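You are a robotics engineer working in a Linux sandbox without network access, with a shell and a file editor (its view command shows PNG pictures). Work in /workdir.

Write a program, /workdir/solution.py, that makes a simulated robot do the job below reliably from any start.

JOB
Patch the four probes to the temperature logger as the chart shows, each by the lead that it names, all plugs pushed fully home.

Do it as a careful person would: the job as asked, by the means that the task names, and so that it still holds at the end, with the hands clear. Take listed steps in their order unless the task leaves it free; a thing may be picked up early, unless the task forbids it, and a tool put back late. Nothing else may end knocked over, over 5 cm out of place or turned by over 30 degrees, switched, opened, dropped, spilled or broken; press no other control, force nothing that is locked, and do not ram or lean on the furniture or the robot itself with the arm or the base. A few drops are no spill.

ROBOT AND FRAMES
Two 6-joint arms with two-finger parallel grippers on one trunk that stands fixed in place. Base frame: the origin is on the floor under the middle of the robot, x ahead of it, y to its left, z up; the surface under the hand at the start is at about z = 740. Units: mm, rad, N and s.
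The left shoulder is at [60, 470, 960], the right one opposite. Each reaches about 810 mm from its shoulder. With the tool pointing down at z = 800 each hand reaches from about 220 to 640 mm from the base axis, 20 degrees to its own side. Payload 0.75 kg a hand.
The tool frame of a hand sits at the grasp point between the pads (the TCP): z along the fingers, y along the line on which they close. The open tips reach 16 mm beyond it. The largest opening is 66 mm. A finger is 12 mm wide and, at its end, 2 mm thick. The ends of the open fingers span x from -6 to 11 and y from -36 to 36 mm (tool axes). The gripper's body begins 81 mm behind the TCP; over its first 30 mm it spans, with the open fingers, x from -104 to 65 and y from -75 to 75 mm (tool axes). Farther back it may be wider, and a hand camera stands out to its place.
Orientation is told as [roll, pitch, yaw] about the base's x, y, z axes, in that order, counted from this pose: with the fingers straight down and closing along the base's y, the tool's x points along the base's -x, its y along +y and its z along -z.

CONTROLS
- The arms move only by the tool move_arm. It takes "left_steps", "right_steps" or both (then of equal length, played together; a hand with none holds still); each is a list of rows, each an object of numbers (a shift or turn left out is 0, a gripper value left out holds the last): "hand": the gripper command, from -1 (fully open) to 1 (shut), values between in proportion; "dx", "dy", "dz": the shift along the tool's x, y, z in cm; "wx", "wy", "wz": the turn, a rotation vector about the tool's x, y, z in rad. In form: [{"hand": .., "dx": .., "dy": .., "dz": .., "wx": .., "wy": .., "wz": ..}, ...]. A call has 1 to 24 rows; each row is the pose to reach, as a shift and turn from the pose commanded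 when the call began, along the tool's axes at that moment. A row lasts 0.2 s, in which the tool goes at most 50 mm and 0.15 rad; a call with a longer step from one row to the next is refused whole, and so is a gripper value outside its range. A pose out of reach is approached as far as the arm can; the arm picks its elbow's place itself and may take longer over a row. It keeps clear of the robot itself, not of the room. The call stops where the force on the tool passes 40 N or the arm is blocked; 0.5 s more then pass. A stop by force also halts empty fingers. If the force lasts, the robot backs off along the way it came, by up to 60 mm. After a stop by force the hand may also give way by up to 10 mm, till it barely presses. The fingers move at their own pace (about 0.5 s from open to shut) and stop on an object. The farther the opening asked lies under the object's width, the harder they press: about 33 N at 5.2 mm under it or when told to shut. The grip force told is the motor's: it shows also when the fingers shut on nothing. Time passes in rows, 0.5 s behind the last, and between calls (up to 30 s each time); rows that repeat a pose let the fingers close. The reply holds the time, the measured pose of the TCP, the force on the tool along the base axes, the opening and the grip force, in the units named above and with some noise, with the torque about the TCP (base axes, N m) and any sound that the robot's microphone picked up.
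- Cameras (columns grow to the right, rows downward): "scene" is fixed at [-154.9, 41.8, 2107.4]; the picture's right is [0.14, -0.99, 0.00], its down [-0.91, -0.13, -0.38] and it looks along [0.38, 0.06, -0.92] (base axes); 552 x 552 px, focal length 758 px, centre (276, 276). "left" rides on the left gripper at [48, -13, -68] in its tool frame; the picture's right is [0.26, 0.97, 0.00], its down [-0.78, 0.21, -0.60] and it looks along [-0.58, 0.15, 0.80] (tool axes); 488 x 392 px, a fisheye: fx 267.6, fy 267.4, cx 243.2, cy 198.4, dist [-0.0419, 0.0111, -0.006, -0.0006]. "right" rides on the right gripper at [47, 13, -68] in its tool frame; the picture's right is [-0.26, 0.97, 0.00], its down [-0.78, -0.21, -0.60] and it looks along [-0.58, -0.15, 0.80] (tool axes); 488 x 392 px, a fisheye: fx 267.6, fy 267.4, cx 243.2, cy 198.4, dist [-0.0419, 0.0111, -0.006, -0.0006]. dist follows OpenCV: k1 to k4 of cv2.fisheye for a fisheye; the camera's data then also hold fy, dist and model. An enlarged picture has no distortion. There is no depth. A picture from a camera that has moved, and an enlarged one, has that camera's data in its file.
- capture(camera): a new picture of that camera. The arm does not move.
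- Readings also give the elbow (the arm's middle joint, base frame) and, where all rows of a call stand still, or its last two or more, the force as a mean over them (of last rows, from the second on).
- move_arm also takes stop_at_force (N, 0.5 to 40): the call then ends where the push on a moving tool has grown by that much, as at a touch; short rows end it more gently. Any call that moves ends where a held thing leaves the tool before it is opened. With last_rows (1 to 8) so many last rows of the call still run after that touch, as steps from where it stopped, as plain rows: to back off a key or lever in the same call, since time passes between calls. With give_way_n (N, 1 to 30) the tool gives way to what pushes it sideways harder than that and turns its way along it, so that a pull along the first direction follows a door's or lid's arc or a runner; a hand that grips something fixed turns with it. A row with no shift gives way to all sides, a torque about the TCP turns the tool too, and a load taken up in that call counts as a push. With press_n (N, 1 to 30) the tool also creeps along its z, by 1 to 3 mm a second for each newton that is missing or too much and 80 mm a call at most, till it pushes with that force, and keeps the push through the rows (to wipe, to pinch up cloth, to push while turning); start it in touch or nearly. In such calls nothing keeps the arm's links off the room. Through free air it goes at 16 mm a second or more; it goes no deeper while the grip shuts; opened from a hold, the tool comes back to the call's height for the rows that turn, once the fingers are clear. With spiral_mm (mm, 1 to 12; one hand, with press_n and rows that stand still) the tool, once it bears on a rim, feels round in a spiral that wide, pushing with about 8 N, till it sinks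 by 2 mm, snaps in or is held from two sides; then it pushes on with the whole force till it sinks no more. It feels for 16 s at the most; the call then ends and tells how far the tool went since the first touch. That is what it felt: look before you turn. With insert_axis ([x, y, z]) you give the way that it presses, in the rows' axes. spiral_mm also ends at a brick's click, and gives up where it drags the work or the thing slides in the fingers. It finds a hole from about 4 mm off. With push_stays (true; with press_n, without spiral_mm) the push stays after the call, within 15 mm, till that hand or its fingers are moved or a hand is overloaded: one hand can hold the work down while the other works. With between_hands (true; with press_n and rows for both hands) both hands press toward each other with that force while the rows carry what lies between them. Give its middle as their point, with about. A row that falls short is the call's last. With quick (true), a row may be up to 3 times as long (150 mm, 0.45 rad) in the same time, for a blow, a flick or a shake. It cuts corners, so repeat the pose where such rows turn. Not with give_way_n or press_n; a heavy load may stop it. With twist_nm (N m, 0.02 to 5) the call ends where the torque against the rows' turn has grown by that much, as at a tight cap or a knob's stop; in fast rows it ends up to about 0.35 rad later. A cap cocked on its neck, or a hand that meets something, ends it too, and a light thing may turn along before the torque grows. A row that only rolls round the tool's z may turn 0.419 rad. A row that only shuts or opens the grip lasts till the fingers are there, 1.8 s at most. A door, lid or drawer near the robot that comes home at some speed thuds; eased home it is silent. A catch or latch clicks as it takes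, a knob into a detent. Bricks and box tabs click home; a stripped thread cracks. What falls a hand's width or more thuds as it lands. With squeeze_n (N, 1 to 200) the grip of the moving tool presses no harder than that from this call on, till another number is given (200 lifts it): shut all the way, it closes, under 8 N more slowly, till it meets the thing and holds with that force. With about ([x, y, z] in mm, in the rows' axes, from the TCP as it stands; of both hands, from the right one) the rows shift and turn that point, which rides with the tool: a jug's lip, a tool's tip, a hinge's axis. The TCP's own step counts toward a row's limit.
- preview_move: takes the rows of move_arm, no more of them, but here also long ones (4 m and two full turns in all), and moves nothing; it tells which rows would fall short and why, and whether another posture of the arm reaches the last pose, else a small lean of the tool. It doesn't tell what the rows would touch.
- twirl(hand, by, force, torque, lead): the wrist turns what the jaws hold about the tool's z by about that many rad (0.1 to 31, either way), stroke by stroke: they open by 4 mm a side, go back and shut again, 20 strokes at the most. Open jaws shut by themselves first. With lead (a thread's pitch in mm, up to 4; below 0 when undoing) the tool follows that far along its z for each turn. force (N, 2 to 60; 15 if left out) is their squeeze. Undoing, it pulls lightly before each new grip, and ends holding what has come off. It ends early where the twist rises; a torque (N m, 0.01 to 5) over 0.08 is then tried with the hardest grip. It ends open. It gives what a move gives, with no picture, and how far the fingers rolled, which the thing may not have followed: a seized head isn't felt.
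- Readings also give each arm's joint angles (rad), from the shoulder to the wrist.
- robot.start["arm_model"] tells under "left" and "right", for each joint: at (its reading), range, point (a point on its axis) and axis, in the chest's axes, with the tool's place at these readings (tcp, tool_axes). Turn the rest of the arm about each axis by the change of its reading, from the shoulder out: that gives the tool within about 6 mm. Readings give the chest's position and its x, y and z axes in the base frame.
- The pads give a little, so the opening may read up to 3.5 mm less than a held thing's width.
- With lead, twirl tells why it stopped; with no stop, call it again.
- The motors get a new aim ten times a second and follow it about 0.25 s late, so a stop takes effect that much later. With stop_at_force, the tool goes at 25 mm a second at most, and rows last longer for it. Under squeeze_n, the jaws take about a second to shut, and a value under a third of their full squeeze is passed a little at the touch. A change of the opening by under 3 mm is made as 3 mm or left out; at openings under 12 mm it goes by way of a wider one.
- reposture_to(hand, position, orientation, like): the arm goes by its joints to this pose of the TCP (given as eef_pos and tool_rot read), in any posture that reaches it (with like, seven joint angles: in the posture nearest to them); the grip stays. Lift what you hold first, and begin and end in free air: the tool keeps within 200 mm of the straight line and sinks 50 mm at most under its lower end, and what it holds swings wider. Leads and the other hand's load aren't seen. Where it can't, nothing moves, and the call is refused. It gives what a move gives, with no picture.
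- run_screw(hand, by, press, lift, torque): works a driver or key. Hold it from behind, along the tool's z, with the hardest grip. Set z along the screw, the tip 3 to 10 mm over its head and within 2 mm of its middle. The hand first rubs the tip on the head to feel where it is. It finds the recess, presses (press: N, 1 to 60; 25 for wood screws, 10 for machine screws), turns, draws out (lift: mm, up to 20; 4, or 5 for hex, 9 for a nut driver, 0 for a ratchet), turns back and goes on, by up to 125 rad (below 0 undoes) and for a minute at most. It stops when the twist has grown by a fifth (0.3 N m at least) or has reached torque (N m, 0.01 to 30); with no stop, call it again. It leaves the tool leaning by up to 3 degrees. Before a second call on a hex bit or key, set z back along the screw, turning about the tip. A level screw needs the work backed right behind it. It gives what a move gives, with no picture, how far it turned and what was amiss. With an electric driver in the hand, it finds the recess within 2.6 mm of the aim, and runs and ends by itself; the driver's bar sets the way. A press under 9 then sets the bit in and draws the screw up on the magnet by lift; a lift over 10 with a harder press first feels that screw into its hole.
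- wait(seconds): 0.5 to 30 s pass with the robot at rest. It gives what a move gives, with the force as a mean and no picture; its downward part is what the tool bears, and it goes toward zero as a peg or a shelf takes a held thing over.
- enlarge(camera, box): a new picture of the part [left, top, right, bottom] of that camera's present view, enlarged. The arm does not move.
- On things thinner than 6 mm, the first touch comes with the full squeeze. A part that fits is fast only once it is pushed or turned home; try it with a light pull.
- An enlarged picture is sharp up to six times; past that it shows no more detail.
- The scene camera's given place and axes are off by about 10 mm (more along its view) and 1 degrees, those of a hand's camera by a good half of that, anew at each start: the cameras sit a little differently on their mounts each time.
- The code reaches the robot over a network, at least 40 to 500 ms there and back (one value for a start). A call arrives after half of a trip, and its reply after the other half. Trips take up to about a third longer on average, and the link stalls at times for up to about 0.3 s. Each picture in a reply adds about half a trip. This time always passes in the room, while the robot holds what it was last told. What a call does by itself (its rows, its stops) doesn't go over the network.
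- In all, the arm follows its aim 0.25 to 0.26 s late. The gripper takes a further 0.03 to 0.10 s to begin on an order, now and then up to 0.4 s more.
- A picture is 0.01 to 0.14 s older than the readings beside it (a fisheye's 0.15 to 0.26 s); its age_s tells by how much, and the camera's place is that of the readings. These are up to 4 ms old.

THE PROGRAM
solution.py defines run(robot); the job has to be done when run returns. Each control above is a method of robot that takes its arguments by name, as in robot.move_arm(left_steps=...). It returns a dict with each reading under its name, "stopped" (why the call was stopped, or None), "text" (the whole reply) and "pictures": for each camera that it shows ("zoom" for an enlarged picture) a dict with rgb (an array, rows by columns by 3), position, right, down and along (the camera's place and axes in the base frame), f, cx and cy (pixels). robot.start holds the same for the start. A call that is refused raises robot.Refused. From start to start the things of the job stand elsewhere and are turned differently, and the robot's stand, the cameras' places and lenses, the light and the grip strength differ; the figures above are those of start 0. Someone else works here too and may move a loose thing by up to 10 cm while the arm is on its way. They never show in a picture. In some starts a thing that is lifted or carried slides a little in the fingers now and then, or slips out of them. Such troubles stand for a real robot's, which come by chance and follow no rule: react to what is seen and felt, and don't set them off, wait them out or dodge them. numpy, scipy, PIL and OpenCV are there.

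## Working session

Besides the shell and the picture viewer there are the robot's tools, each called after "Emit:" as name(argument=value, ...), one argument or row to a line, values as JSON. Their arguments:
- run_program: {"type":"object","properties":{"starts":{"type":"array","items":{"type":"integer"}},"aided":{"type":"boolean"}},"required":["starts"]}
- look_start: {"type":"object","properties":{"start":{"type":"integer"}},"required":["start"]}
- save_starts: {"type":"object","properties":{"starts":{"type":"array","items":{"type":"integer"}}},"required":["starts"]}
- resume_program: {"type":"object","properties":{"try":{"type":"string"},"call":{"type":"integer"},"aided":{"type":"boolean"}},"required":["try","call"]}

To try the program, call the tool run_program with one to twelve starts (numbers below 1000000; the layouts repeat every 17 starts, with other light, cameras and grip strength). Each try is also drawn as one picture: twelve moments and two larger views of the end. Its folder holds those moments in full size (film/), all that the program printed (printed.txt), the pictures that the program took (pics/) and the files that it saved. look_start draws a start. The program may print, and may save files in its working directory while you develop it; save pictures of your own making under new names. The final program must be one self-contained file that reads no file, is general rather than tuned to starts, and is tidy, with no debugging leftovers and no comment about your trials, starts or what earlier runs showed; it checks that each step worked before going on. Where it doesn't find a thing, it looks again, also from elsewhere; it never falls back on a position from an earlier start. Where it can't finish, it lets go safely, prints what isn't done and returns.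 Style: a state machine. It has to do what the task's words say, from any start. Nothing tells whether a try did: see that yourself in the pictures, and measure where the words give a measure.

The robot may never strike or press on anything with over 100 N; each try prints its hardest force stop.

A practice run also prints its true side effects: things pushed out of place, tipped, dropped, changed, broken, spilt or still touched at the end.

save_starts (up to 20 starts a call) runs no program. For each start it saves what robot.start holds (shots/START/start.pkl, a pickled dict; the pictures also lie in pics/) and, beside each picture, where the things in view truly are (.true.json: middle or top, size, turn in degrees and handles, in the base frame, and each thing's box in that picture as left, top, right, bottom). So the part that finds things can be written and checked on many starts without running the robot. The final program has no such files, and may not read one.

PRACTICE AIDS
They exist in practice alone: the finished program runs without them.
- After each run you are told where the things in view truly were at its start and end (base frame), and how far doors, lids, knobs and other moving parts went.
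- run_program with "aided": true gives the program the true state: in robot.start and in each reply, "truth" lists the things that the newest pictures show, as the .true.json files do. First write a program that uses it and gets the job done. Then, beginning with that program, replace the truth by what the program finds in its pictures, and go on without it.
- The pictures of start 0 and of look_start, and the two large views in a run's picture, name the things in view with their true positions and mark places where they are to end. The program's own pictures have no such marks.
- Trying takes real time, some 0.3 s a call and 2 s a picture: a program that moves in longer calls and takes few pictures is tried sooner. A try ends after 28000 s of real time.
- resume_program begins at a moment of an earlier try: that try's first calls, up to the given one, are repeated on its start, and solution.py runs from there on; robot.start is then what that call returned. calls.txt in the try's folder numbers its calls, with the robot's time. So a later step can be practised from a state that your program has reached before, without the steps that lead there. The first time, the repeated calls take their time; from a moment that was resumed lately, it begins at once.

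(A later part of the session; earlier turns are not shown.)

Emit:
run_program(
  starts=[3001,3002,3003,3004,3005,3006,3007,3008,3009,3010,3011,3012],
)

```text
start 3001: the program ran to its end; ended at 424 s after 389 calls; force stops 0; side effects: none; picture: runs/040_start3001/film.png
truly, at the start (base frame, mm): yellow lead middle [428.0, -108.0, 744.0]; yellow plug middle [480.0, 149.0, 747.0], turned -131.0 degrees; yellow plug middle [370.0, -364.0, 747.0], turned -93.0 degrees; red lead middle [388.0, -106.0, 744.0]; red plug middle [375.0, 154.0, 747.0], turned -115.0 degrees; red plug middle [419.0, -366.0, 747.0], turned -7.0 degrees; blue lead middle [447.0, -11.0, 743.0]; blue plug middle [435.0, 259.0, 747.0], turned -31.0 degrees; blue plug middle [464.0, -280.0, 747.0], turned -44.0 degrees; green lead middle [317.0, 8.0, 743.0]; green plug middle [290.0, 276.0, 747.0], turned -114.0 degrees; green plug middle [344.0, -261.0, 747.0], turned -96.0 degrees
truly, at the end (base frame, mm): yellow lead middle [425.0, 7.0, 763.0]; yellow plug middle [518.0, 209.0, 785.0], turned -120.0 degrees; yellow plug middle [518.0, -193.0, 786.0], turned 10.0 degrees; red lead middle [390.0, 41.0, 758.0]; red plug middle [518.0, 153.0, 785.0], turned -114.0 degrees; red plug middle [517.0, -81.0, 786.0], turned 15.0 degrees; blue lead middle [408.0, -81.0, 758.0]; blue plug middle [518.0, 97.0, 785.0], turned -77.0 degrees; blue plug middle [518.0, -248.0, 785.0], turned -22.0 degrees; green lead middle [383.0, -33.0, 761.0]; green plug middle [518.0, 41.0, 785.0], turned 0.0 degrees; green plug middle [517.0, -137.0, 786.0], turned -7.0 degrees
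chart: probe 1 - yellow - CH 3, probe 2 - red - CH 1, probe 3 - blue - CH 4, probe 4 - green - CH 2
all eight plugs are home

start 3002: the program ran to its end; ended at 570 s after 381 calls; force stops 0; side effects: none; picture: runs/040_start3002/film.png
truly, at the start (base frame, mm): yellow lead middle [356.0, 132.0, 744.0]; yellow plug middle [392.0, 398.0, 747.0], turned 66.0 degrees; yellow plug middle [264.0, -119.0, 747.0], turned -80.0 degrees; red lead middle [349.0, -81.0, 743.0]; red plug middle [331.0, 185.0, 747.0], turned -78.0 degrees; red plug middle [355.0, -348.0, 747.0], turned -162.0 degrees; blue lead middle [321.0, -17.0, 743.0]; blue plug middle [272.0, 248.0, 747.0], turned -55.0 degrees; blue plug middle [372.0, -282.0, 747.0], turned -79.0 degrees; green lead middle [233.0, -80.0, 743.0]; green plug middle [219.0, 190.0, 747.0], turned -104.0 degrees; green plug middle [247.0, -349.0, 747.0], turned -71.0 degrees; patch chart middle [715.0, 128.0, 903.0], turned -85.0 degrees
truly, at the end (base frame, mm): yellow lead middle [378.0, 57.0, 759.0]; yellow plug middle [468.0, 259.0, 785.0], turned -103.0 degrees; yellow plug middle [467.0, -143.0, 786.0], turned -18.0 degrees; red lead middle [338.0, 89.0, 759.0]; red plug middle [468.0, 203.0, 785.0], turned -169.0 degrees; red plug middle [467.0, -31.0, 786.0], turned 3.0 degrees; blue lead middle [357.0, -30.0, 759.0]; blue plug middle [468.0, 147.0, 785.0], turned -130.0 degrees; blue plug middle [467.0, -199.0, 786.0], turned -4.0 degrees; green lead middle [343.0, 41.0, 761.0]; green plug middle [468.0, 91.0, 785.0], turned -33.0 degrees; green plug middle [468.0, -87.0, 785.0], turned 16.0 degrees
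chart: probe 1 - yellow - CH 3, probe 2 - red - CH 1, probe 3 - blue - CH 4, probe 4 - green - CH 2
all eight plugs are home

start 3003: the program ran to its end; ended at 484 s after 429 calls; force stops 0; side effects: none; picture: runs/040_start3003/film.png
truly, at the start (base frame, mm): yellow lead middle [400.0, 233.0, 743.0]; yellow plug middle [404.0, 502.0, 747.0], turned -7.0 degrees; yellow plug middle [395.0, -37.0, 747.0], turned 18.0 degrees; red lead middle [211.0, 91.0, 743.0]; red plug middle [212.0, 360.0, 747.0], turned -160.0 degrees; red plug middle [209.0, -179.0, 747.0], turned -134.0 degrees; blue lead middle [305.0, -50.0, 744.0]; blue plug middle [383.0, 209.0, 749.0], turned -24.0 degrees; blue plug middle [251.0, -315.0, 747.0], turned 153.0 degrees; green lead middle [351.0, 147.0, 743.0]; green plug middle [381.0, 414.0, 747.0], turned 6.0 degrees; green plug middle [326.0, -122.0, 747.0], turned -119.0 degrees
truly, at the end (base frame, mm): yellow lead middle [328.0, 106.0, 759.0]; yellow plug middle [417.0, 309.0, 785.0], turned 179.0 degrees; yellow plug middle [417.0, -93.0, 785.0], turned -4.0 degrees; red lead middle [287.0, 148.0, 762.0]; red plug middle [418.0, 253.0, 785.0], turned 131.0 degrees; red plug middle [418.0, 19.0, 786.0], turned 10.0 degrees; blue lead middle [307.0, 19.0, 759.0]; blue plug middle [418.0, 197.0, 785.0], turned -128.0 degrees; blue plug middle [417.0, -149.0, 786.0], turned 3.0 degrees; green lead middle [283.0, 67.0, 760.0]; green plug middle [418.0, 141.0, 785.0], turned 140.0 degrees; green plug middle [417.0, -37.0, 785.0], turned 10.0 degrees
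chart: probe 1 - yellow - CH 3, probe 2 - red - CH 1, probe 3 - blue - CH 4, probe 4 - green - CH 2
align: the yellow plug for socket 3 of the logger does not line up with its socket
all eight plugs are home

start 3004: the program ran to its end; ended at 570 s after 426 calls; force stops 0; side effects: none; picture: runs/040_start3004/film.png
truly, at the start (base frame, mm): yellow lead middle [413.0, 72.0, 743.0]; yellow plug middle [407.0, 341.0, 747.0], turned -87.0 degrees; yellow plug middle [418.0, -197.0, 747.0], turned 7.0 degrees; red lead middle [372.0, -35.0, 744.0]; red plug middle [365.0, 233.0, 747.0], turned -31.0 degrees; red plug middle [383.0, -304.0, 747.0], turned -127.0 degrees; blue lead middle [493.0, 102.0, 743.0]; blue plug middle [531.0, 369.0, 747.0], turned -34.0 degrees; blue plug middle [455.0, -165.0, 747.0], turned -124.0 degrees; green lead middle [404.0, 142.0, 743.0]; green plug middle [458.0, 406.0, 747.0], turned 83.0 degrees; green plug middle [348.0, -122.0, 747.0], turned 39.0 degrees
truly, at the end (base frame, mm): yellow lead middle [423.0, 58.0, 762.0]; yellow plug middle [518.0, 259.0, 785.0], turned -107.0 degrees; yellow plug middle [517.0, -143.0, 786.0], turned 14.0 degrees; red lead middle [399.0, 48.0, 759.0]; red plug middle [518.0, 203.0, 785.0], turned -33.0 degrees; red plug middle [518.0, -31.0, 785.0], turned -103.0 degrees; blue lead middle [410.0, -17.0, 756.0]; blue plug middle [518.0, 147.0, 785.0], turned 43.0 degrees; blue plug middle [518.0, -199.0, 785.0], turned 90.0 degrees; green lead middle [387.0, 26.0, 759.0]; green plug middle [518.0, 91.0, 785.0], turned -102.0 degrees; green plug middle [517.0, -87.0, 785.0], turned 5.0 degrees
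chart: probe 1 - yellow - CH 3, probe 2 - red - CH 1, probe 3 - blue - CH 4, probe 4 - green - CH 2
all eight plugs are home

start 3005: the program ran to its end; ended at 864 s after 561 calls; force stops 0; side effects: none; picture: runs/040_start3005/film.png
truly, at the start (base frame, mm): yellow lead middle [510.0, 249.0, 744.0]; yellow plug middle [567.0, 513.0, 747.0], turned 155.0 degrees; yellow plug middle [433.0, -10.0, 747.0], turned -107.0 degrees; red lead middle [357.0, 141.0, 743.0]; red plug middle [351.0, 410.0, 747.0], turned -158.0 degrees; red plug middle [364.0, -129.0, 747.0], turned -132.0 degrees; blue lead middle [417.0, 48.0, 743.0]; blue plug middle [438.0, 317.0, 747.0], turned -18.0 degrees; blue plug middle [397.0, -221.0, 747.0], turned -134.0 degrees; green lead middle [460.0, 117.0, 743.0]; green plug middle [480.0, 386.0, 747.0], turned -119.0 degrees; green plug middle [439.0, -152.0, 747.0], turned 71.0 degrees
truly, at the end (base frame, mm): yellow lead middle [477.0, 207.0, 759.0]; yellow plug middle [568.0, 409.0, 785.0], turned -110.0 degrees; yellow plug middle [567.0, 7.0, 785.0], turned -87.0 degrees; red lead middle [437.0, 249.0, 762.0]; red plug middle [568.0, 353.0, 785.0], turned -148.0 degrees; red plug middle [567.0, 119.0, 786.0], turned 8.0 degrees; blue lead middle [456.0, 120.0, 759.0]; blue plug middle [568.0, 297.0, 785.0], turned -102.0 degrees; blue plug middle [567.0, -49.0, 786.0], turned -84.0 degrees; green lead middle [434.0, 162.0, 760.0]; green plug middle [568.0, 241.0, 785.0], turned -141.0 degrees; green plug middle [568.0, 63.0, 785.0], turned 88.0 degrees
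chart: probe 1 - yellow - CH 3, probe 2 - red - CH 1, probe 3 - blue - CH 4, probe 4 - green - CH 2
align: the yellow plug for socket 1 of the probe box does not line up with its socket
align: the yellow plug for socket 3 of the logger does not line up with its socket
all eight plugs are home

start 3006: the program ran to its end; ended at 539 s after 415 calls; force stops 0; side effects: none; picture: runs/040_start3006/film.png
truly, at the start (base frame, mm): yellow lead middle [361.0, 58.0, 743.0]; yellow plug middle [369.0, 328.0, 747.0], turned -32.0 degrees; yellow plug middle [353.0, -212.0, 747.0], turned -39.0 degrees; red lead middle [238.0, -107.0, 743.0]; red plug middle [252.0, 162.0, 747.0], turned -142.0 degrees; red plug middle [224.0, -376.0, 747.0], turned -144.0 degrees; blue lead middle [447.0, -31.0, 743.0]; blue plug middle [442.0, 239.0, 747.0], turned -25.0 degrees; blue plug middle [452.0, -301.0, 747.0], turned -115.0 degrees; green lead middle [283.0, 59.0, 743.0]; green plug middle [262.0, 328.0, 747.0], turned 179.0 degrees; green plug middle [303.0, -210.0, 747.0], turned -94.0 degrees
truly, at the end (base frame, mm): yellow lead middle [375.0, 57.0, 764.0]; yellow plug middle [468.0, 259.0, 785.0], turned -126.0 degrees; yellow plug middle [468.0, -143.0, 786.0], turned 10.0 degrees; red lead middle [337.0, 98.0, 762.0]; red plug middle [468.0, 203.0, 785.0], turned -97.0 degrees; red plug middle [468.0, -31.0, 786.0], turned -4.0 degrees; blue lead middle [358.0, -32.0, 758.0]; blue plug middle [468.0, 147.0, 785.0], turned -133.0 degrees; blue plug middle [467.0, -198.0, 785.0], turned 20.0 degrees; green lead middle [333.0, 17.0, 759.0]; green plug middle [468.0, 91.0, 785.0], turned -56.0 degrees; green plug middle [468.0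, -87.0, 785.0], turned -1.0 degrees
chart: probe 1 - yellow - CH 3, probe 2 - red - CH 1, probe 3 - blue - CH 4, probe 4 - green - CH 2
all eight plugs are home

start 3007: the program ran to its end; ended at 579 s after 412 calls; force stops 0; side effects: none; picture: runs/040_start3007/film.png
truly, at the start (base frame, mm): yellow lead middle [401.0, 117.0, 743.0]; yellow plug middle [362.0, 384.0, 747.0], turned 1.0 degrees; yellow plug middle [440.0, -150.0, 747.0], turned 30.0 degrees; red lead middle [341.0, -120.0, 743.0]; red plug middle [296.0, 146.0, 747.0], turned 102.0 degrees; red plug middle [383.0, -385.0, 747.0], turned -84.0 degrees; blue lead middle [460.0, -31.0, 743.0]; blue plug middle [451.0, 238.0, 747.0], turned 63.0 degrees; blue plug middle [469.0, -301.0, 747.0], turned 129.0 degrees; green lead middle [347.0, -20.0, 743.0]; green plug middle [309.0, 240.0, 747.0], turned -121.0 degrees; green plug middle [353.0, -277.0, 747.0], turned -100.0 degrees; patch chart middle [730.0, 16.0, 903.0], turned -88.0 degrees
truly, at the end (base frame, mm): yellow lead middle [375.0, 55.0, 764.0]; yellow plug middle [467.0, 258.0, 785.0], turned -141.0 degrees; yellow plug middle [467.0, -143.0, 786.0], turned -3.0 degrees; red lead middle [336.0, 96.0, 762.0]; red plug middle [467.0, 203.0, 785.0], turned -87.0 degrees; red plug middle [467.0, -31.0, 786.0], turned 5.0 degrees; blue lead middle [357.0, -31.0, 758.0]; blue plug middle [467.0, 147.0, 785.0], turned 124.0 degrees; blue plug middle [467.0, -199.0, 786.0], turned 32.0 degrees; green lead middle [337.0, -6.0, 759.0]; green plug middle [468.0, 91.0, 785.0], turned 174.0 degrees; green plug middle [467.0, -87.0, 786.0], turned 9.0 degrees
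chart: probe 1 - yellow - CH 3, probe 2 - red - CH 1, probe 3 - blue - CH 4, probe 4 - green - CH 2
all eight plugs are home

start 3008: the program ran to its end; ended at 599 s after 504 calls; force stops 0; side effects: none; picture: runs/040_start3008/film.png
truly, at the start (base frame, mm): yellow lead middle [460.0, 111.0, 743.0]; yellow plug middle [460.0, 377.0, 747.0], turned -59.0 degrees; yellow plug middle [471.0, -153.0, 747.0], turned -81.0 degrees; red lead middle [300.0, 51.0, 743.0]; red plug middle [232.0, 308.0, 747.0], turned -97.0 degrees; red plug middle [361.0, -207.0, 747.0], turned -91.0 degrees; blue lead middle [455.0, -31.0, 744.0]; blue plug middle [439.0, 235.0, 747.0], turned -57.0 degrees; blue plug middle [460.0, -298.0, 747.0], turned 112.0 degrees; green lead middle [286.0, 91.0, 744.0]; green plug middle [287.0, 362.0, 747.0], turned -59.0 degrees; green plug middle [289.0, -178.0, 747.0], turned -122.0 degrees; patch chart middle [743.0, 188.0, 903.0], turned -81.0 degrees
truly, at the end (base frame, mm): yellow lead middle [376.0, 105.0, 761.0]; yellow plug middle [468.0, 309.0, 785.0], turned 132.0 degrees; yellow plug middle [467.0, -93.0, 786.0], turned -18.0 degrees; red lead middle [345.0, 103.0, 763.0]; red plug middle [468.0, 253.0, 785.0], turned 108.0 degrees; red plug middle [467.0, 19.0, 786.0], turned -66.0 degrees; blue lead middle [364.0, 24.0, 758.0]; blue plug middle [468.0, 197.0, 785.0], turned -167.0 degrees; blue plug middle [467.0, -149.0, 786.0], turned -1.0 degrees; green lead middle [333.0, 67.0, 759.0]; green plug middle [467.0, 141.0, 785.0], turned -145.0 degrees; green plug middle [467.0, -37.0, 786.0], turned 10.0 degrees
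chart: probe 1 - yellow - CH 3, probe 2 - red - CH 1, probe 3 - blue - CH 4, probe 4 - green - CH 2
grip: the yellow plug for socket 3 of the logger had to be drawn away from the box first
grip: the yellow plug for socket 3 of the logger had to be drawn away from the box first
push: the green plug for socket 2 of the logger did not go home
align: the yellow plug for socket 3 of the logger does not line up with its socket
all eight plugs are home

start 3009: the program ran to its end; ended at 537 s after 489 calls; force stops 0; side effects: none; picture: runs/040_start3009/film.png
truly, at the start (base frame, mm): yellow lead middle [466.0, 97.0, 744.0]; yellow plug middle [448.0, 367.0, 747.0], turned -80.0 degrees; yellow plug middle [476.0, -172.0, 747.0], turned 49.0 degrees; red lead middle [267.0, 88.0, 743.0]; red plug middle [263.0, 358.0, 747.0], turned -158.0 degrees; red plug middle [272.0, -182.0, 747.0], turned -133.0 degrees; blue lead middle [453.0, 17.0, 743.0]; blue plug middle [474.0, 284.0, 747.0], turned -24.0 degrees; blue plug middle [432.0, -250.0, 747.0], turned -84.0 degrees; green lead middle [358.0, 237.0, 743.0]; green plug middle [396.0, 504.0, 747.0], turned -116.0 degrees; green plug middle [321.0, -30.0, 747.0], turned -84.0 degrees; patch chart middle [730.0, 271.0, 903.0], turned -83.0 degrees
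truly, at the end (base frame, mm): yellow lead middle [375.0, 155.0, 760.0]; yellow plug middle [467.0, 359.0, 785.0], turned -166.0 degrees; yellow plug middle [467.0, -43.0, 786.0], turned -19.0 degrees; red lead middle [342.0, 157.0, 761.0]; red plug middle [467.0, 303.0, 785.0], turned -156.0 degrees; red plug middle [468.0, 69.0, 785.0], turned -87.0 degrees; blue lead middle [366.0, 82.0, 758.0]; blue plug middle [468.0, 247.0, 785.0], turned 158.0 degrees; blue plug middle [467.0, -99.0, 786.0], turned -5.0 degrees; green lead middle [333.0, 117.0, 759.0]; green plug middle [467.0, 191.0, 785.0], turned -3.0 degrees; green plug middle [467.0, 13.0, 786.0], turned -72.0 degrees
chart: probe 1 - yellow - CH 3, probe 2 - red - CH 1, probe 3 - blue - CH 4, probe 4 - green - CH 2
grip: the blue plug for socket 3 of the probe box had to be drawn away from the box first
grip: the yellow plug for socket 3 of the logger had to be drawn away from the box first
align: the blue plug for socket 4 of the logger does not line up with its socket
all eight plugs are home

start 3010: the program ran to its end; ended at 453 s after 411 calls; force stops 0; side effects: none; picture: runs/040_start3010/film.png
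truly, at the start (base frame, mm): yellow lead middle [360.0, 15.0, 743.0]; yellow plug middle [412.0, 276.0, 747.0], turned -71.0 degrees; yellow plug middle [311.0, -246.0, 747.0], turned -82.0 degrees; red lead middle [251.0, -71.0, 743.0]; red plug middle [275.0, 197.0, 747.0], turned -165.0 degrees; red plug middle [226.0, -340.0, 747.0], turned -139.0 degrees; blue lead middle [344.0, 40.0, 744.0]; blue plug middle [320.0, 308.0, 747.0], turned -19.0 degrees; blue plug middle [384.0, -223.0, 747.0], turned 10.0 degrees; green lead middle [335.0, 180.0, 744.0]; green plug middle [292.0, 446.0, 747.0], turned 87.0 degrees; green plug middle [385.0, -86.0, 747.0], turned -119.0 degrees; patch chart middle [697.0, 23.0, 903.0], turned -83.0 degrees
truly, at the end (base frame, mm): yellow lead middle [332.0, 47.0, 759.0]; yellow plug middle [417.0, 259.0, 785.0], turned -116.0 degrees; yellow plug middle [417.0, -143.0, 786.0], turned 8.0 degrees; red lead middle [295.0, 50.0, 761.0]; red plug middle [417.0, 203.0, 785.0], turned -146.0 degrees; red plug middle [418.0, -31.0, 785.0], turned -5.0 degrees; blue lead middle [318.0, -13.0, 759.0]; blue plug middle [418.0, 147.0, 785.0], turned -105.0 degrees; blue plug middle [418.0, -199.0, 785.0], turned 0.0 degrees; green lead middle [304.0, 3.0, 759.0]; green plug middle [418.0, 91.0, 785.0], turned -102.0 degrees; green plug middle [418.0, -87.0, 785.0], turned 110.0 degrees
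chart: probe 1 - yellow - CH 3, probe 2 - red - CH 1, probe 3 - blue - CH 4, probe 4 - green - CH 2
grip: the yellow plug for socket 1 of the probe box had to be drawn away from the box first
all eight plugs are home

start 3011: the program ran to its end; ended at 608 s after 487 calls; force stops 0; side effects: none; picture: runs/040_start3011/film.png
truly, at the start (base frame, mm): yellow lead middle [377.0, 152.0, 745.0]; yellow plug middle [406.0, 416.0, 747.0], turned -162.0 degrees; yellow plug middle [370.0, -110.0, 750.0], turned -15.0 degrees; red lead middle [260.0, -16.0, 743.0]; red plug middle [227.0, 252.0, 747.0], turned -152.0 degrees; red plug middle [293.0, -283.0, 747.0], turned -127.0 degrees; blue lead middle [395.0, -35.0, 743.0]; blue plug middle [458.0, 226.0, 747.0], turned -81.0 degrees; blue plug middle [331.0, -296.0, 747.0], turned -65.0 degrees; green lead middle [375.0, 152.0, 744.0]; green plug middle [331.0, 419.0, 747.0], turned 74.0 degrees; green plug middle [419.0, -114.0, 747.0], turned -121.0 degrees
truly, at the end (base frame, mm): yellow lead middle [372.0, 106.0, 769.0]; yellow plug middle [467.0, 308.0, 785.0], turned -143.0 degrees; yellow plug middle [467.0, -93.0, 786.0], turned 15.0 degrees; red lead middle [348.0, 99.0, 759.0]; red plug middle [468.0, 253.0, 785.0], turned 52.0 degrees; red plug middle [467.0, 19.0, 786.0], turned -62.0 degrees; blue lead middle [358.0, 34.0, 759.0]; blue plug middle [468.0, 197.0, 785.0], turned 162.0 degrees; blue plug middle [467.0, -149.0, 786.0], turned 6.0 degrees; green lead middle [332.0, 59.0, 760.0]; green plug middle [468.0, 141.0, 785.0], turned -104.0 degrees; green plug middle [467.0, -37.0, 786.0], turned 21.0 degrees
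chart: probe 1 - yellow - CH 3, probe 2 - red - CH 1, probe 3 - blue - CH 4, probe 4 - green - CH 2
push: the red plug for socket 1 of the logger did not go home
approach: the green cord lies over the yellow plug for socket 3 of the logger
approach: the green cord lies over the yellow plug for socket 3 of the logger
approach: the green cord lies over the yellow plug for socket 3 of the logger
all eight plugs are home

start 3012: the program ran to its end; ended at 479 s after 393 calls; force stops 0; side effects: none; picture: runs/040_start3012/film.png
truly, at the start (base frame, mm): yellow lead middle [344.0, -22.0, 743.0]; yellow plug middle [349.0, 248.0, 747.0], turned -31.0 degrees; yellow plug middle [340.0, -291.0, 747.0], turned -38.0 degrees; red lead middle [302.0, 129.0, 743.0]; red plug middle [344.0, 395.0, 747.0], turned 19.0 degrees; red plug middle [260.0, -138.0, 747.0], turned -99.0 degrees; blue lead middle [406.0, 62.0, 743.0]; blue plug middle [391.0, 331.0, 747.0], turned -23.0 degrees; blue plug middle [422.0, -207.0, 747.0], turned -113.0 degrees; green lead middle [251.0, -11.0, 743.0]; green plug middle [226.0, 258.0, 747.0], turned -159.0 degrees; green plug middle [276.0, -279.0, 747.0], turned 25.0 degrees
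truly, at the end (base frame, mm): yellow lead middle [375.0, 106.0, 763.0]; yellow plug middle [467.0, 309.0, 786.0], turned -168.0 degrees; yellow plug middle [468.0, -93.0, 785.0], turned 90.0 degrees; red lead middle [337.0, 150.0, 760.0]; red plug middle [468.0, 253.0, 785.0], turned -73.0 degrees; red plug middle [467.0, 19.0, 785.0], turned -65.0 degrees; blue lead middle [358.0, 17.0, 758.0]; blue plug middle [467.0, 197.0, 785.0], turned 126.0 degrees; blue plug middle [468.0, -149.0, 785.0], turned 92.0 degrees; green lead middle [333.0, 67.0, 761.0]; green plug middle [468.0, 141.0, 785.0], turned 177.0 degrees; green plug middle [468.0, -37.0, 785.0], turned 52.0 degrees
chart: probe 1 - yellow - CH 3, probe 2 - red - CH 1, probe 3 - blue - CH 4, probe 4 - green - CH 2
grip: the fingers did not close on the blue plug for socket 4 of the logger alone
align: the yellow plug for socket 3 of the logger does not line up with its socket
all eight plugs are home
```

Emit:
run_program(
  starts=[3013,3014,3015,3016,3017,3031,3034,3051],
)

```text
start 3013: the program ran to its end; ended at 570 s after 446 calls; force stops 0; side effects: none; picture: runs/041_start3013/film.png
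truly, at the start (base frame, mm): yellow lead middle [451.0, 21.0, 743.0]; yellow plug middle [448.0, 291.0, 747.0], turned -30.0 degrees; yellow plug middle [454.0, -249.0, 747.0], turned -36.0 degrees; red lead middle [305.0, -62.0, 743.0]; red plug middle [328.0, 206.0, 747.0], turned -164.0 degrees; red plug middle [281.0, -331.0, 747.0], turned -139.0 degrees; blue lead middle [411.0, 88.0, 743.0]; blue plug middle [404.0, 358.0, 747.0], turned -25.0 degrees; blue plug middle [417.0, -182.0, 747.0], turned -115.0 degrees; green lead middle [288.0, 27.0, 743.0]; green plug middle [297.0, 297.0, 747.0], turned -110.0 degrees; green plug middle [278.0, -242.0, 747.0], turned -78.0 degrees
truly, at the end (base frame, mm): yellow lead middle [377.0, 55.0, 760.0]; yellow plug middle [467.0, 259.0, 786.0], turned -160.0 degrees; yellow plug middle [467.0, -143.0, 786.0], turned 1.0 degrees; red lead middle [337.0, 89.0, 759.0]; red plug middle [468.0, 203.0, 785.0], turned 121.0 degrees; red plug middle [467.0, -31.0, 786.0], turned 11.0 degrees; blue lead middle [357.0, -32.0, 759.0]; blue plug middle [468.0, 147.0, 785.0], turned -75.0 degrees; blue plug middle [468.0, -199.0, 786.0], turned -13.0 degrees; green lead middle [340.0, 34.0, 760.0]; green plug middle [468.0, 91.0, 785.0], turned -94.0 degrees; green plug middle [468.0, -87.0, 785.0], turned 30.0 degrees
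chart: probe 1 - yellow - CH 3, probe 2 - red - CH 1, probe 3 - blue - CH 4, probe 4 - green - CH 2
align: the blue plug for socket 3 of the probe box does not line up with its socket
all eight plugs are home

start 3014: the program ran to its end; ended at 477 s after 413 calls; force stops 0; side effects: none; picture: runs/041_start3014/film.png
truly, at the start (base frame, mm): yellow lead middle [411.0, 170.0, 743.0]; yellow plug middle [342.0, 432.0, 747.0], turned -44.0 degrees; yellow plug middle [468.0, -92.0, 747.0], turned -30.0 degrees; red lead middle [268.0, 173.0, 743.0]; red plug middle [252.0, 442.0, 747.0], turned -156.0 degrees; red plug middle [285.0, -97.0, 747.0], turned -130.0 degrees; blue lead middle [410.0, 115.0, 744.0]; blue plug middle [418.0, 380.0, 747.0], turned -110.0 degrees; blue plug middle [388.0, -151.0, 747.0], turned 174.0 degrees; green lead middle [386.0, 55.0, 744.0]; green plug middle [353.0, 322.0, 747.0], turned 14.0 degrees; green plug middle [418.0, -211.0, 747.0], turned -106.0 degrees
truly, at the end (base frame, mm): yellow lead middle [376.0, 101.0, 761.0]; yellow plug middle [467.0, 308.0, 785.0], turned -134.0 degrees; yellow plug middle [467.0, -93.0, 786.0], turned -1.0 degrees; red lead middle [346.0, 113.0, 760.0]; red plug middle [467.0, 253.0, 785.0], turned -111.0 degrees; red plug middle [467.0, 19.0, 785.0], turned -74.0 degrees; blue lead middle [366.0, 47.0, 761.0]; blue plug middle [468.0, 197.0, 785.0], turned 179.0 degrees; blue plug middle [467.0, -148.0, 786.0], turned -38.0 degrees; green lead middle [332.0, 58.0, 760.0]; green plug middle [467.0, 141.0, 785.0], turned -172.0 degrees; green plug middle [468.0, -37.0, 785.0], turned -104.0 degrees
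chart: probe 1 - yellow - CH 3, probe 2 - red - CH 1, probe 3 - blue - CH 4, probe 4 - green - CH 2
grip: the yellow plug for socket 3 of the logger had to be drawn away from the box first
all eight plugs are home

start 3015: the program ran to its end; ended at 623 s after 460 calls; force stops 0; side effects: none; picture: runs/041_start3015/film.png
truly, at the start (base frame, mm): yellow lead middle [512.0, 185.0, 743.0]; yellow plug middle [527.0, 455.0, 747.0], turned -33.0 degrees; yellow plug middle [498.0, -84.0, 747.0], turned -40.0 degrees; red lead middle [361.0, 181.0, 743.0]; red plug middle [413.0, 446.0, 747.0], turned 180.0 degrees; red plug middle [309.0, -84.0, 747.0], turned -14.0 degrees; blue lead middle [374.0, 78.0, 743.0]; blue plug middle [371.0, 347.0, 747.0], turned -90.0 degrees; blue plug middle [377.0, -192.0, 747.0], turned 28.0 degrees; green lead middle [270.0, 25.0, 743.0]; green plug middle [272.0, 295.0, 747.0], turned -109.0 degrees; green plug middle [267.0, -245.0, 747.0], turned -77.0 degrees
truly, at the end (base frame, mm): yellow lead middle [428.0, 155.0, 760.0]; yellow plug middle [517.0, 359.0, 786.0], turned -159.0 degrees; yellow plug middle [518.0, -43.0, 786.0], turned -9.0 degrees; red lead middle [388.0, 189.0, 760.0]; red plug middle [517.0, 303.0, 785.0], turned -163.0 degrees; red plug middle [518.0, 69.0, 785.0], turned 34.0 degrees; blue lead middle [407.0, 69.0, 759.0]; blue plug middle [517.0, 247.0, 785.0], turned -167.0 degrees; blue plug middle [518.0, -98.0, 785.0], turned 8.0 degrees; green lead middle [392.0, 143.0, 761.0]; green plug middle [518.0, 191.0, 785.0], turned 40.0 degrees; green plug middle [518.0, 13.0, 785.0], turned -92.0 degrees
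chart: probe 1 - yellow - CH 3, probe 2 - red - CH 1, probe 3 - blue - CH 4, probe 4 - green - CH 2
grip: the blue cord lies over the yellow plug for socket 3 of the logger
all eight plugs are home

start 3016: the program ran to its end; ended at 557 s after 415 calls; force stops 0; side effects: none; picture: runs/041_start3016/film.png
truly, at the start (base frame, mm): yellow lead middle [350.0, 39.0, 744.0]; yellow plug middle [358.0, 308.0, 747.0], turned 45.0 degrees; yellow plug middle [347.0, -230.0, 747.0], turned -92.0 degrees; red lead middle [345.0, -55.0, 744.0]; red plug middle [396.0, 205.0, 747.0], turned 75.0 degrees; red plug middle [327.0, -323.0, 747.0], turned -68.0 degrees; blue lead middle [501.0, 30.0, 743.0]; blue plug middle [500.0, 299.0, 747.0], turned -26.0 degrees; blue plug middle [501.0, -240.0, 747.0], turned -116.0 degrees; green lead middle [412.0, -16.0, 743.0]; green plug middle [429.0, 254.0, 747.0], turned -129.0 degrees; green plug middle [394.0, -285.0, 747.0], turned -116.0 degrees
truly, at the end (base frame, mm): yellow lead middle [429.0, 114.0, 770.0]; yellow plug middle [518.0, 309.0, 785.0], turned 104.0 degrees; yellow plug middle [517.0, -93.0, 786.0], turned -16.0 degrees; red lead middle [429.0, 71.0, 768.0]; red plug middle [518.0, 252.0, 785.0], turned 86.0 degrees; red plug middle [518.0, 19.0, 785.0], turned -85.0 degrees; blue lead middle [407.0, 19.0, 758.0]; blue plug middle [518.0, 197.0, 785.0], turned 42.0 degrees; blue plug middle [517.0, -149.0, 786.0], turned -15.0 degrees; green lead middle [389.0, 43.0, 757.0]; green plug middle [518.0, 141.0, 785.0], turned 83.0 degrees; green plug middle [517.0, -37.0, 786.0], turned -57.0 degrees
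chart: probe 1 - yellow - CH 3, probe 2 - red - CH 1, probe 3 - blue - CH 4, probe 4 - green - CH 2
all eight plugs are home

start 3017: the program ran to its end; ended at 488 s after 432 calls; force stops 0; side effects: none; picture: runs/041_start3017/film.png
truly, at the start (base frame, mm): yellow lead middle [394.0, 99.0, 744.0]; yellow plug middle [399.0, 367.0, 747.0], turned -165.0 degrees; yellow plug middle [396.0, -168.0, 749.0], turned 6.0 degrees; red lead middle [225.0, -38.0, 743.0]; red plug middle [227.0, 232.0, 747.0], turned -160.0 degrees; red plug middle [222.0, -308.0, 747.0], turned -134.0 degrees; blue lead middle [383.0, -24.0, 744.0]; blue plug middle [367.0, 246.0, 747.0], turned 11.0 degrees; blue plug middle [403.0, -293.0, 747.0], turned -89.0 degrees; green lead middle [300.0, -58.0, 743.0]; green plug middle [275.0, 211.0, 747.0], turned -103.0 degrees; green plug middle [325.0, -326.0, 747.0], turned -71.0 degrees; patch chart middle [705.0, 80.0, 903.0], turned -88.0 degrees
truly, at the end (base frame, mm): yellow lead middle [327.0, 61.0, 765.0]; yellow plug middle [418.0, 259.0, 785.0], turned 91.0 degrees; yellow plug middle [417.0, -143.0, 786.0], turned 89.0 degrees; red lead middle [287.0, 99.0, 762.0]; red plug middle [418.0, 203.0, 785.0], turned -14.0 degrees; red plug middle [417.0, -31.0, 786.0], turned 9.0 degrees; blue lead middle [307.0, -28.0, 758.0]; blue plug middle [418.0, 147.0, 785.0], turned -91.0 degrees; blue plug middle [417.0, -199.0, 786.0], turned 16.0 degrees; green lead middle [286.0, 4.0, 759.0]; green plug middle [418.0, 91.0, 785.0], turned 137.0 degrees; green plug middle [417.0, -87.0, 786.0], turned 6.0 degrees
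chart: probe 1 - yellow - CH 3, probe 2 - red - CH 1, probe 3 - blue - CH 4, probe 4 - green - CH 2
align: the red plug for socket 1 of the logger does not line up with its socket
all eight plugs are home

start 3031: the program ran to its end; ended at 483 s after 427 calls; force stops 0; side effects: none; picture: runs/041_start3031/film.png
truly, at the start (base frame, mm): yellow lead middle [411.0, 170.0, 743.0]; yellow plug middle [342.0, 432.0, 747.0], turned -44.0 degrees; yellow plug middle [468.0, -92.0, 747.0], turned -30.0 degrees; red lead middle [268.0, 173.0, 743.0]; red plug middle [252.0, 442.0, 747.0], turned -156.0 degrees; red plug middle [285.0, -97.0, 747.0], turned -130.0 degrees; blue lead middle [410.0, 115.0, 744.0]; blue plug middle [418.0, 380.0, 747.0], turned -110.0 degrees; blue plug middle [388.0, -151.0, 747.0], turned 174.0 degrees; green lead middle [386.0, 55.0, 744.0]; green plug middle [353.0, 322.0, 747.0], turned 14.0 degrees; green plug middle [418.0, -211.0, 747.0], turned -106.0 degrees; patch chart middle [720.0, 179.0, 903.0], turned -85.0 degrees
truly, at the end (base frame, mm): yellow lead middle [376.0, 102.0, 761.0]; yellow plug middle [467.0, 309.0, 785.0], turned 162.0 degrees; yellow plug middle [467.0, -93.0, 786.0], turned -14.0 degrees; red lead middle [346.0, 110.0, 760.0]; red plug middle [468.0, 253.0, 785.0], turned -68.0 degrees; red plug middle [467.0, 19.0, 785.0], turned -70.0 degrees; blue lead middle [366.0, 45.0, 760.0]; blue plug middle [468.0, 197.0, 785.0], turned 102.0 degrees; blue plug middle [468.0, -149.0, 785.0], turned 4.0 degrees; green lead middle [332.0, 59.0, 761.0]; green plug middle [468.0, 141.0, 785.0], turned -145.0 degrees; green plug middle [467.0, -37.0, 786.0], turned 20.0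 degrees
chart: probe 1 - yellow - CH 3, probe 2 - red - CH 1, probe 3 - blue - CH 4, probe 4 - green - CH 2
grip: the yellow plug for socket 3 of the logger had to be drawn away from the box first
all eight plugs are home

start 3034: the program ran to its end; ended at 592 s after 518 calls; force stops 0; side effects: none; picture: runs/041_start3034/film.png
truly, at the start (base frame, mm): yellow lead middle [394.0, 99.0, 744.0]; yellow plug middle [399.0, 367.0, 747.0], turned -165.0 degrees; yellow plug middle [396.0, -168.0, 749.0], turned 6.0 degrees; red lead middle [225.0, -38.0, 743.0]; red plug middle [227.0, 232.0, 747.0], turned -160.0 degrees; red plug middle [222.0, -308.0, 747.0], turned -134.0 degrees; blue lead middle [383.0, -24.0, 744.0]; blue plug middle [367.0, 246.0, 747.0], turned 11.0 degrees; blue plug middle [403.0, -293.0, 747.0], turned -89.0 degrees; green lead middle [300.0, -58.0, 743.0]; green plug middle [275.0, 211.0, 747.0], turned -103.0 degrees; green plug middle [325.0, -326.0, 747.0], turned -71.0 degrees
truly, at the end (base frame, mm): yellow lead middle [325.0, 57.0, 764.0]; yellow plug middle [417.0, 259.0, 785.0], turned -179.0 degrees; yellow plug middle [417.0, -143.0, 786.0], turned 21.0 degrees; red lead middle [299.0, 50.0, 762.0]; red plug middle [418.0, 203.0, 785.0], turned -68.0 degrees; red plug middle [417.0, -31.0, 785.0], turned 35.0 degrees; blue lead middle [309.0, -30.0, 759.0]; blue plug middle [418.0, 147.0, 785.0], turned -113.0 degrees; blue plug middle [417.0, -199.0, 786.0], turned 30.0 degrees; green lead middle [282.0, 14.0, 759.0]; green plug middle [418.0, 91.0, 785.0], turned 135.0 degrees; green plug middle [417.0, -87.0, 785.0], turned 18.0 degrees
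chart: probe 1 - yellow - CH 3, probe 2 - red - CH 1, probe 3 - blue - CH 4, probe 4 - green - CH 2
grip: the fingers did not close on the yellow plug for socket 3 of the logger alone
approach: the yellow cord lies over the blue plug for socket 3 of the probe box
approach: the yellow cord lies over the blue plug for socket 3 of the probe box
approach: the yellow cord lies over the blue plug for socket 3 of the probe box
all eight plugs are home

start 3051: the program ran to its end; ended at 570 s after 516 calls; force stops 0; side effects: none; picture: runs/041_start3051/film.png
truly, at the start (base frame, mm): yellow lead middle [394.0, 99.0, 744.0]; yellow plug middle [399.0, 367.0, 747.0], turned -165.0 degrees; yellow plug middle [396.0, -168.0, 749.0], turned 6.0 degrees; red lead middle [225.0, -38.0, 743.0]; red plug middle [227.0, 232.0, 747.0], turned -160.0 degrees; red plug middle [222.0, -308.0, 747.0], turned -134.0 degrees; blue lead middle [383.0, -24.0, 744.0]; blue plug middle [367.0, 246.0, 747.0], turned 11.0 degrees; blue plug middle [403.0, -293.0, 747.0], turned -89.0 degrees; green lead middle [300.0, -58.0, 743.0]; green plug middle [275.0, 211.0, 747.0], turned -103.0 degrees; green plug middle [325.0, -326.0, 747.0], turned -71.0 degrees; patch chart middle [705.0, 80.0, 903.0], turned -88.0 degrees
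truly, at the end (base frame, mm): yellow lead middle [327.0, 55.0, 759.0]; yellow plug middle [417.0, 259.0, 785.0], turned -176.0 degrees; yellow plug middle [417.0, -143.0, 786.0], turned -7.0 degrees; red lead middle [297.0, 59.0, 759.0]; red plug middle [418.0, 203.0, 785.0], turned -118.0 degrees; red plug middle [417.0, -31.0, 785.0], turned 0.0 degrees; blue lead middle [316.0, -13.0, 758.0]; blue plug middle [418.0, 147.0, 785.0], turned 172.0 degrees; blue plug middle [418.0, -199.0, 785.0], turned 40.0 degrees; green lead middle [285.0, 9.0, 757.0]; green plug middle [418.0, 91.0, 785.0], turned 19.0 degrees; green plug middle [418.0, -87.0, 785.0], turned 71.0 degrees
chart: probe 1 - yellow - CH 3, probe 2 - red - CH 1, probe 3 - blue - CH 4, probe 4 - green - CH 2
grip: the fingers did not close on the yellow plug for socket 3 of the logger alone
inspect: the blue plug for socket 3 of the probe box is not home
push: the blue plug for socket 3 of the probe box did not go home
all eight plugs are home
```

```bash
cd /workdir && python3 - <<'E'
import cv2,glob,numpy as np
d=glob.glob('runs/*_start3017')[0]
fs=sorted(glob.glob(d+'/pics/*_zoom.png'))
pick=[fs[i] for i in (3,5,11)]+[sorted(glob.glob(d+'/film/*.png'))[-1]]+fs[-8:]
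ims=[]
for f in pick:
    im=cv2.imread(f); k=370/max(im.shape[:2]); im=cv2.resize(im,None,fx=k,fy=k,interpolation=cv2.INTER_AREA); o=np.zeros((370,370,3),np.uint8); o[:im.shape[0],:im.shape[1]]=im; ims.append(o)
cv2.imwrite('dev/o.png',np.vstack([np.hstack(ims[i:i+4]) for i in (0,4,8)]))
E
cmp solution.py dev/final_040.py && echo same
```

```text
same
```

View /workdir/dev/o.png

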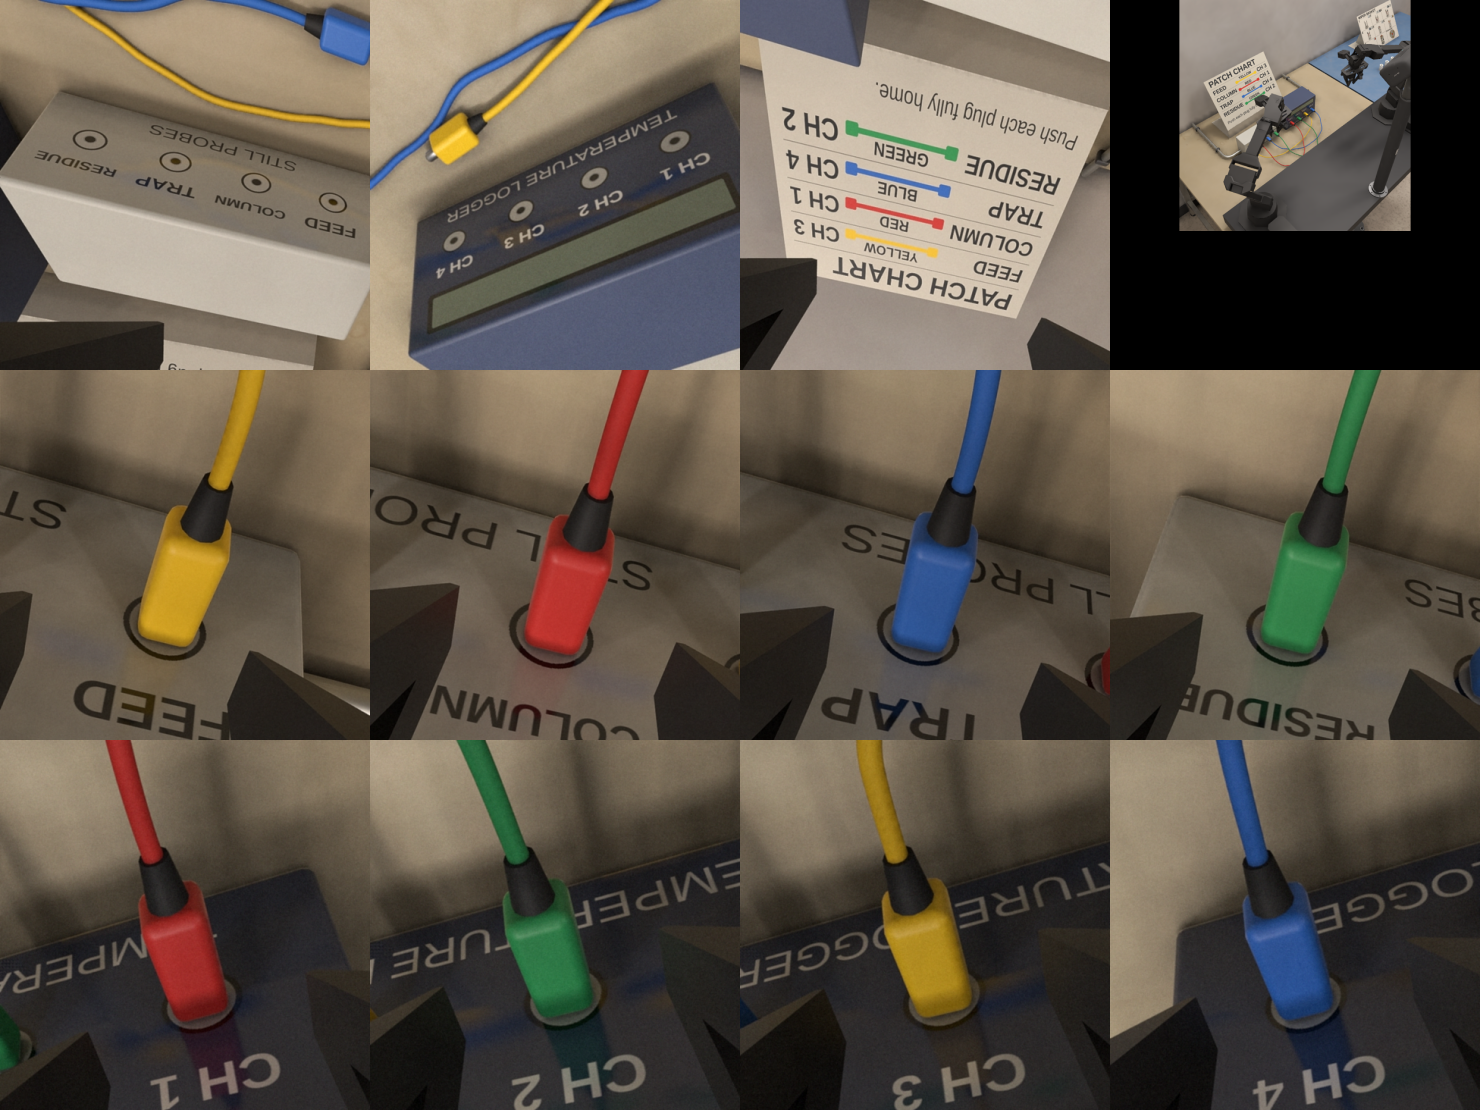

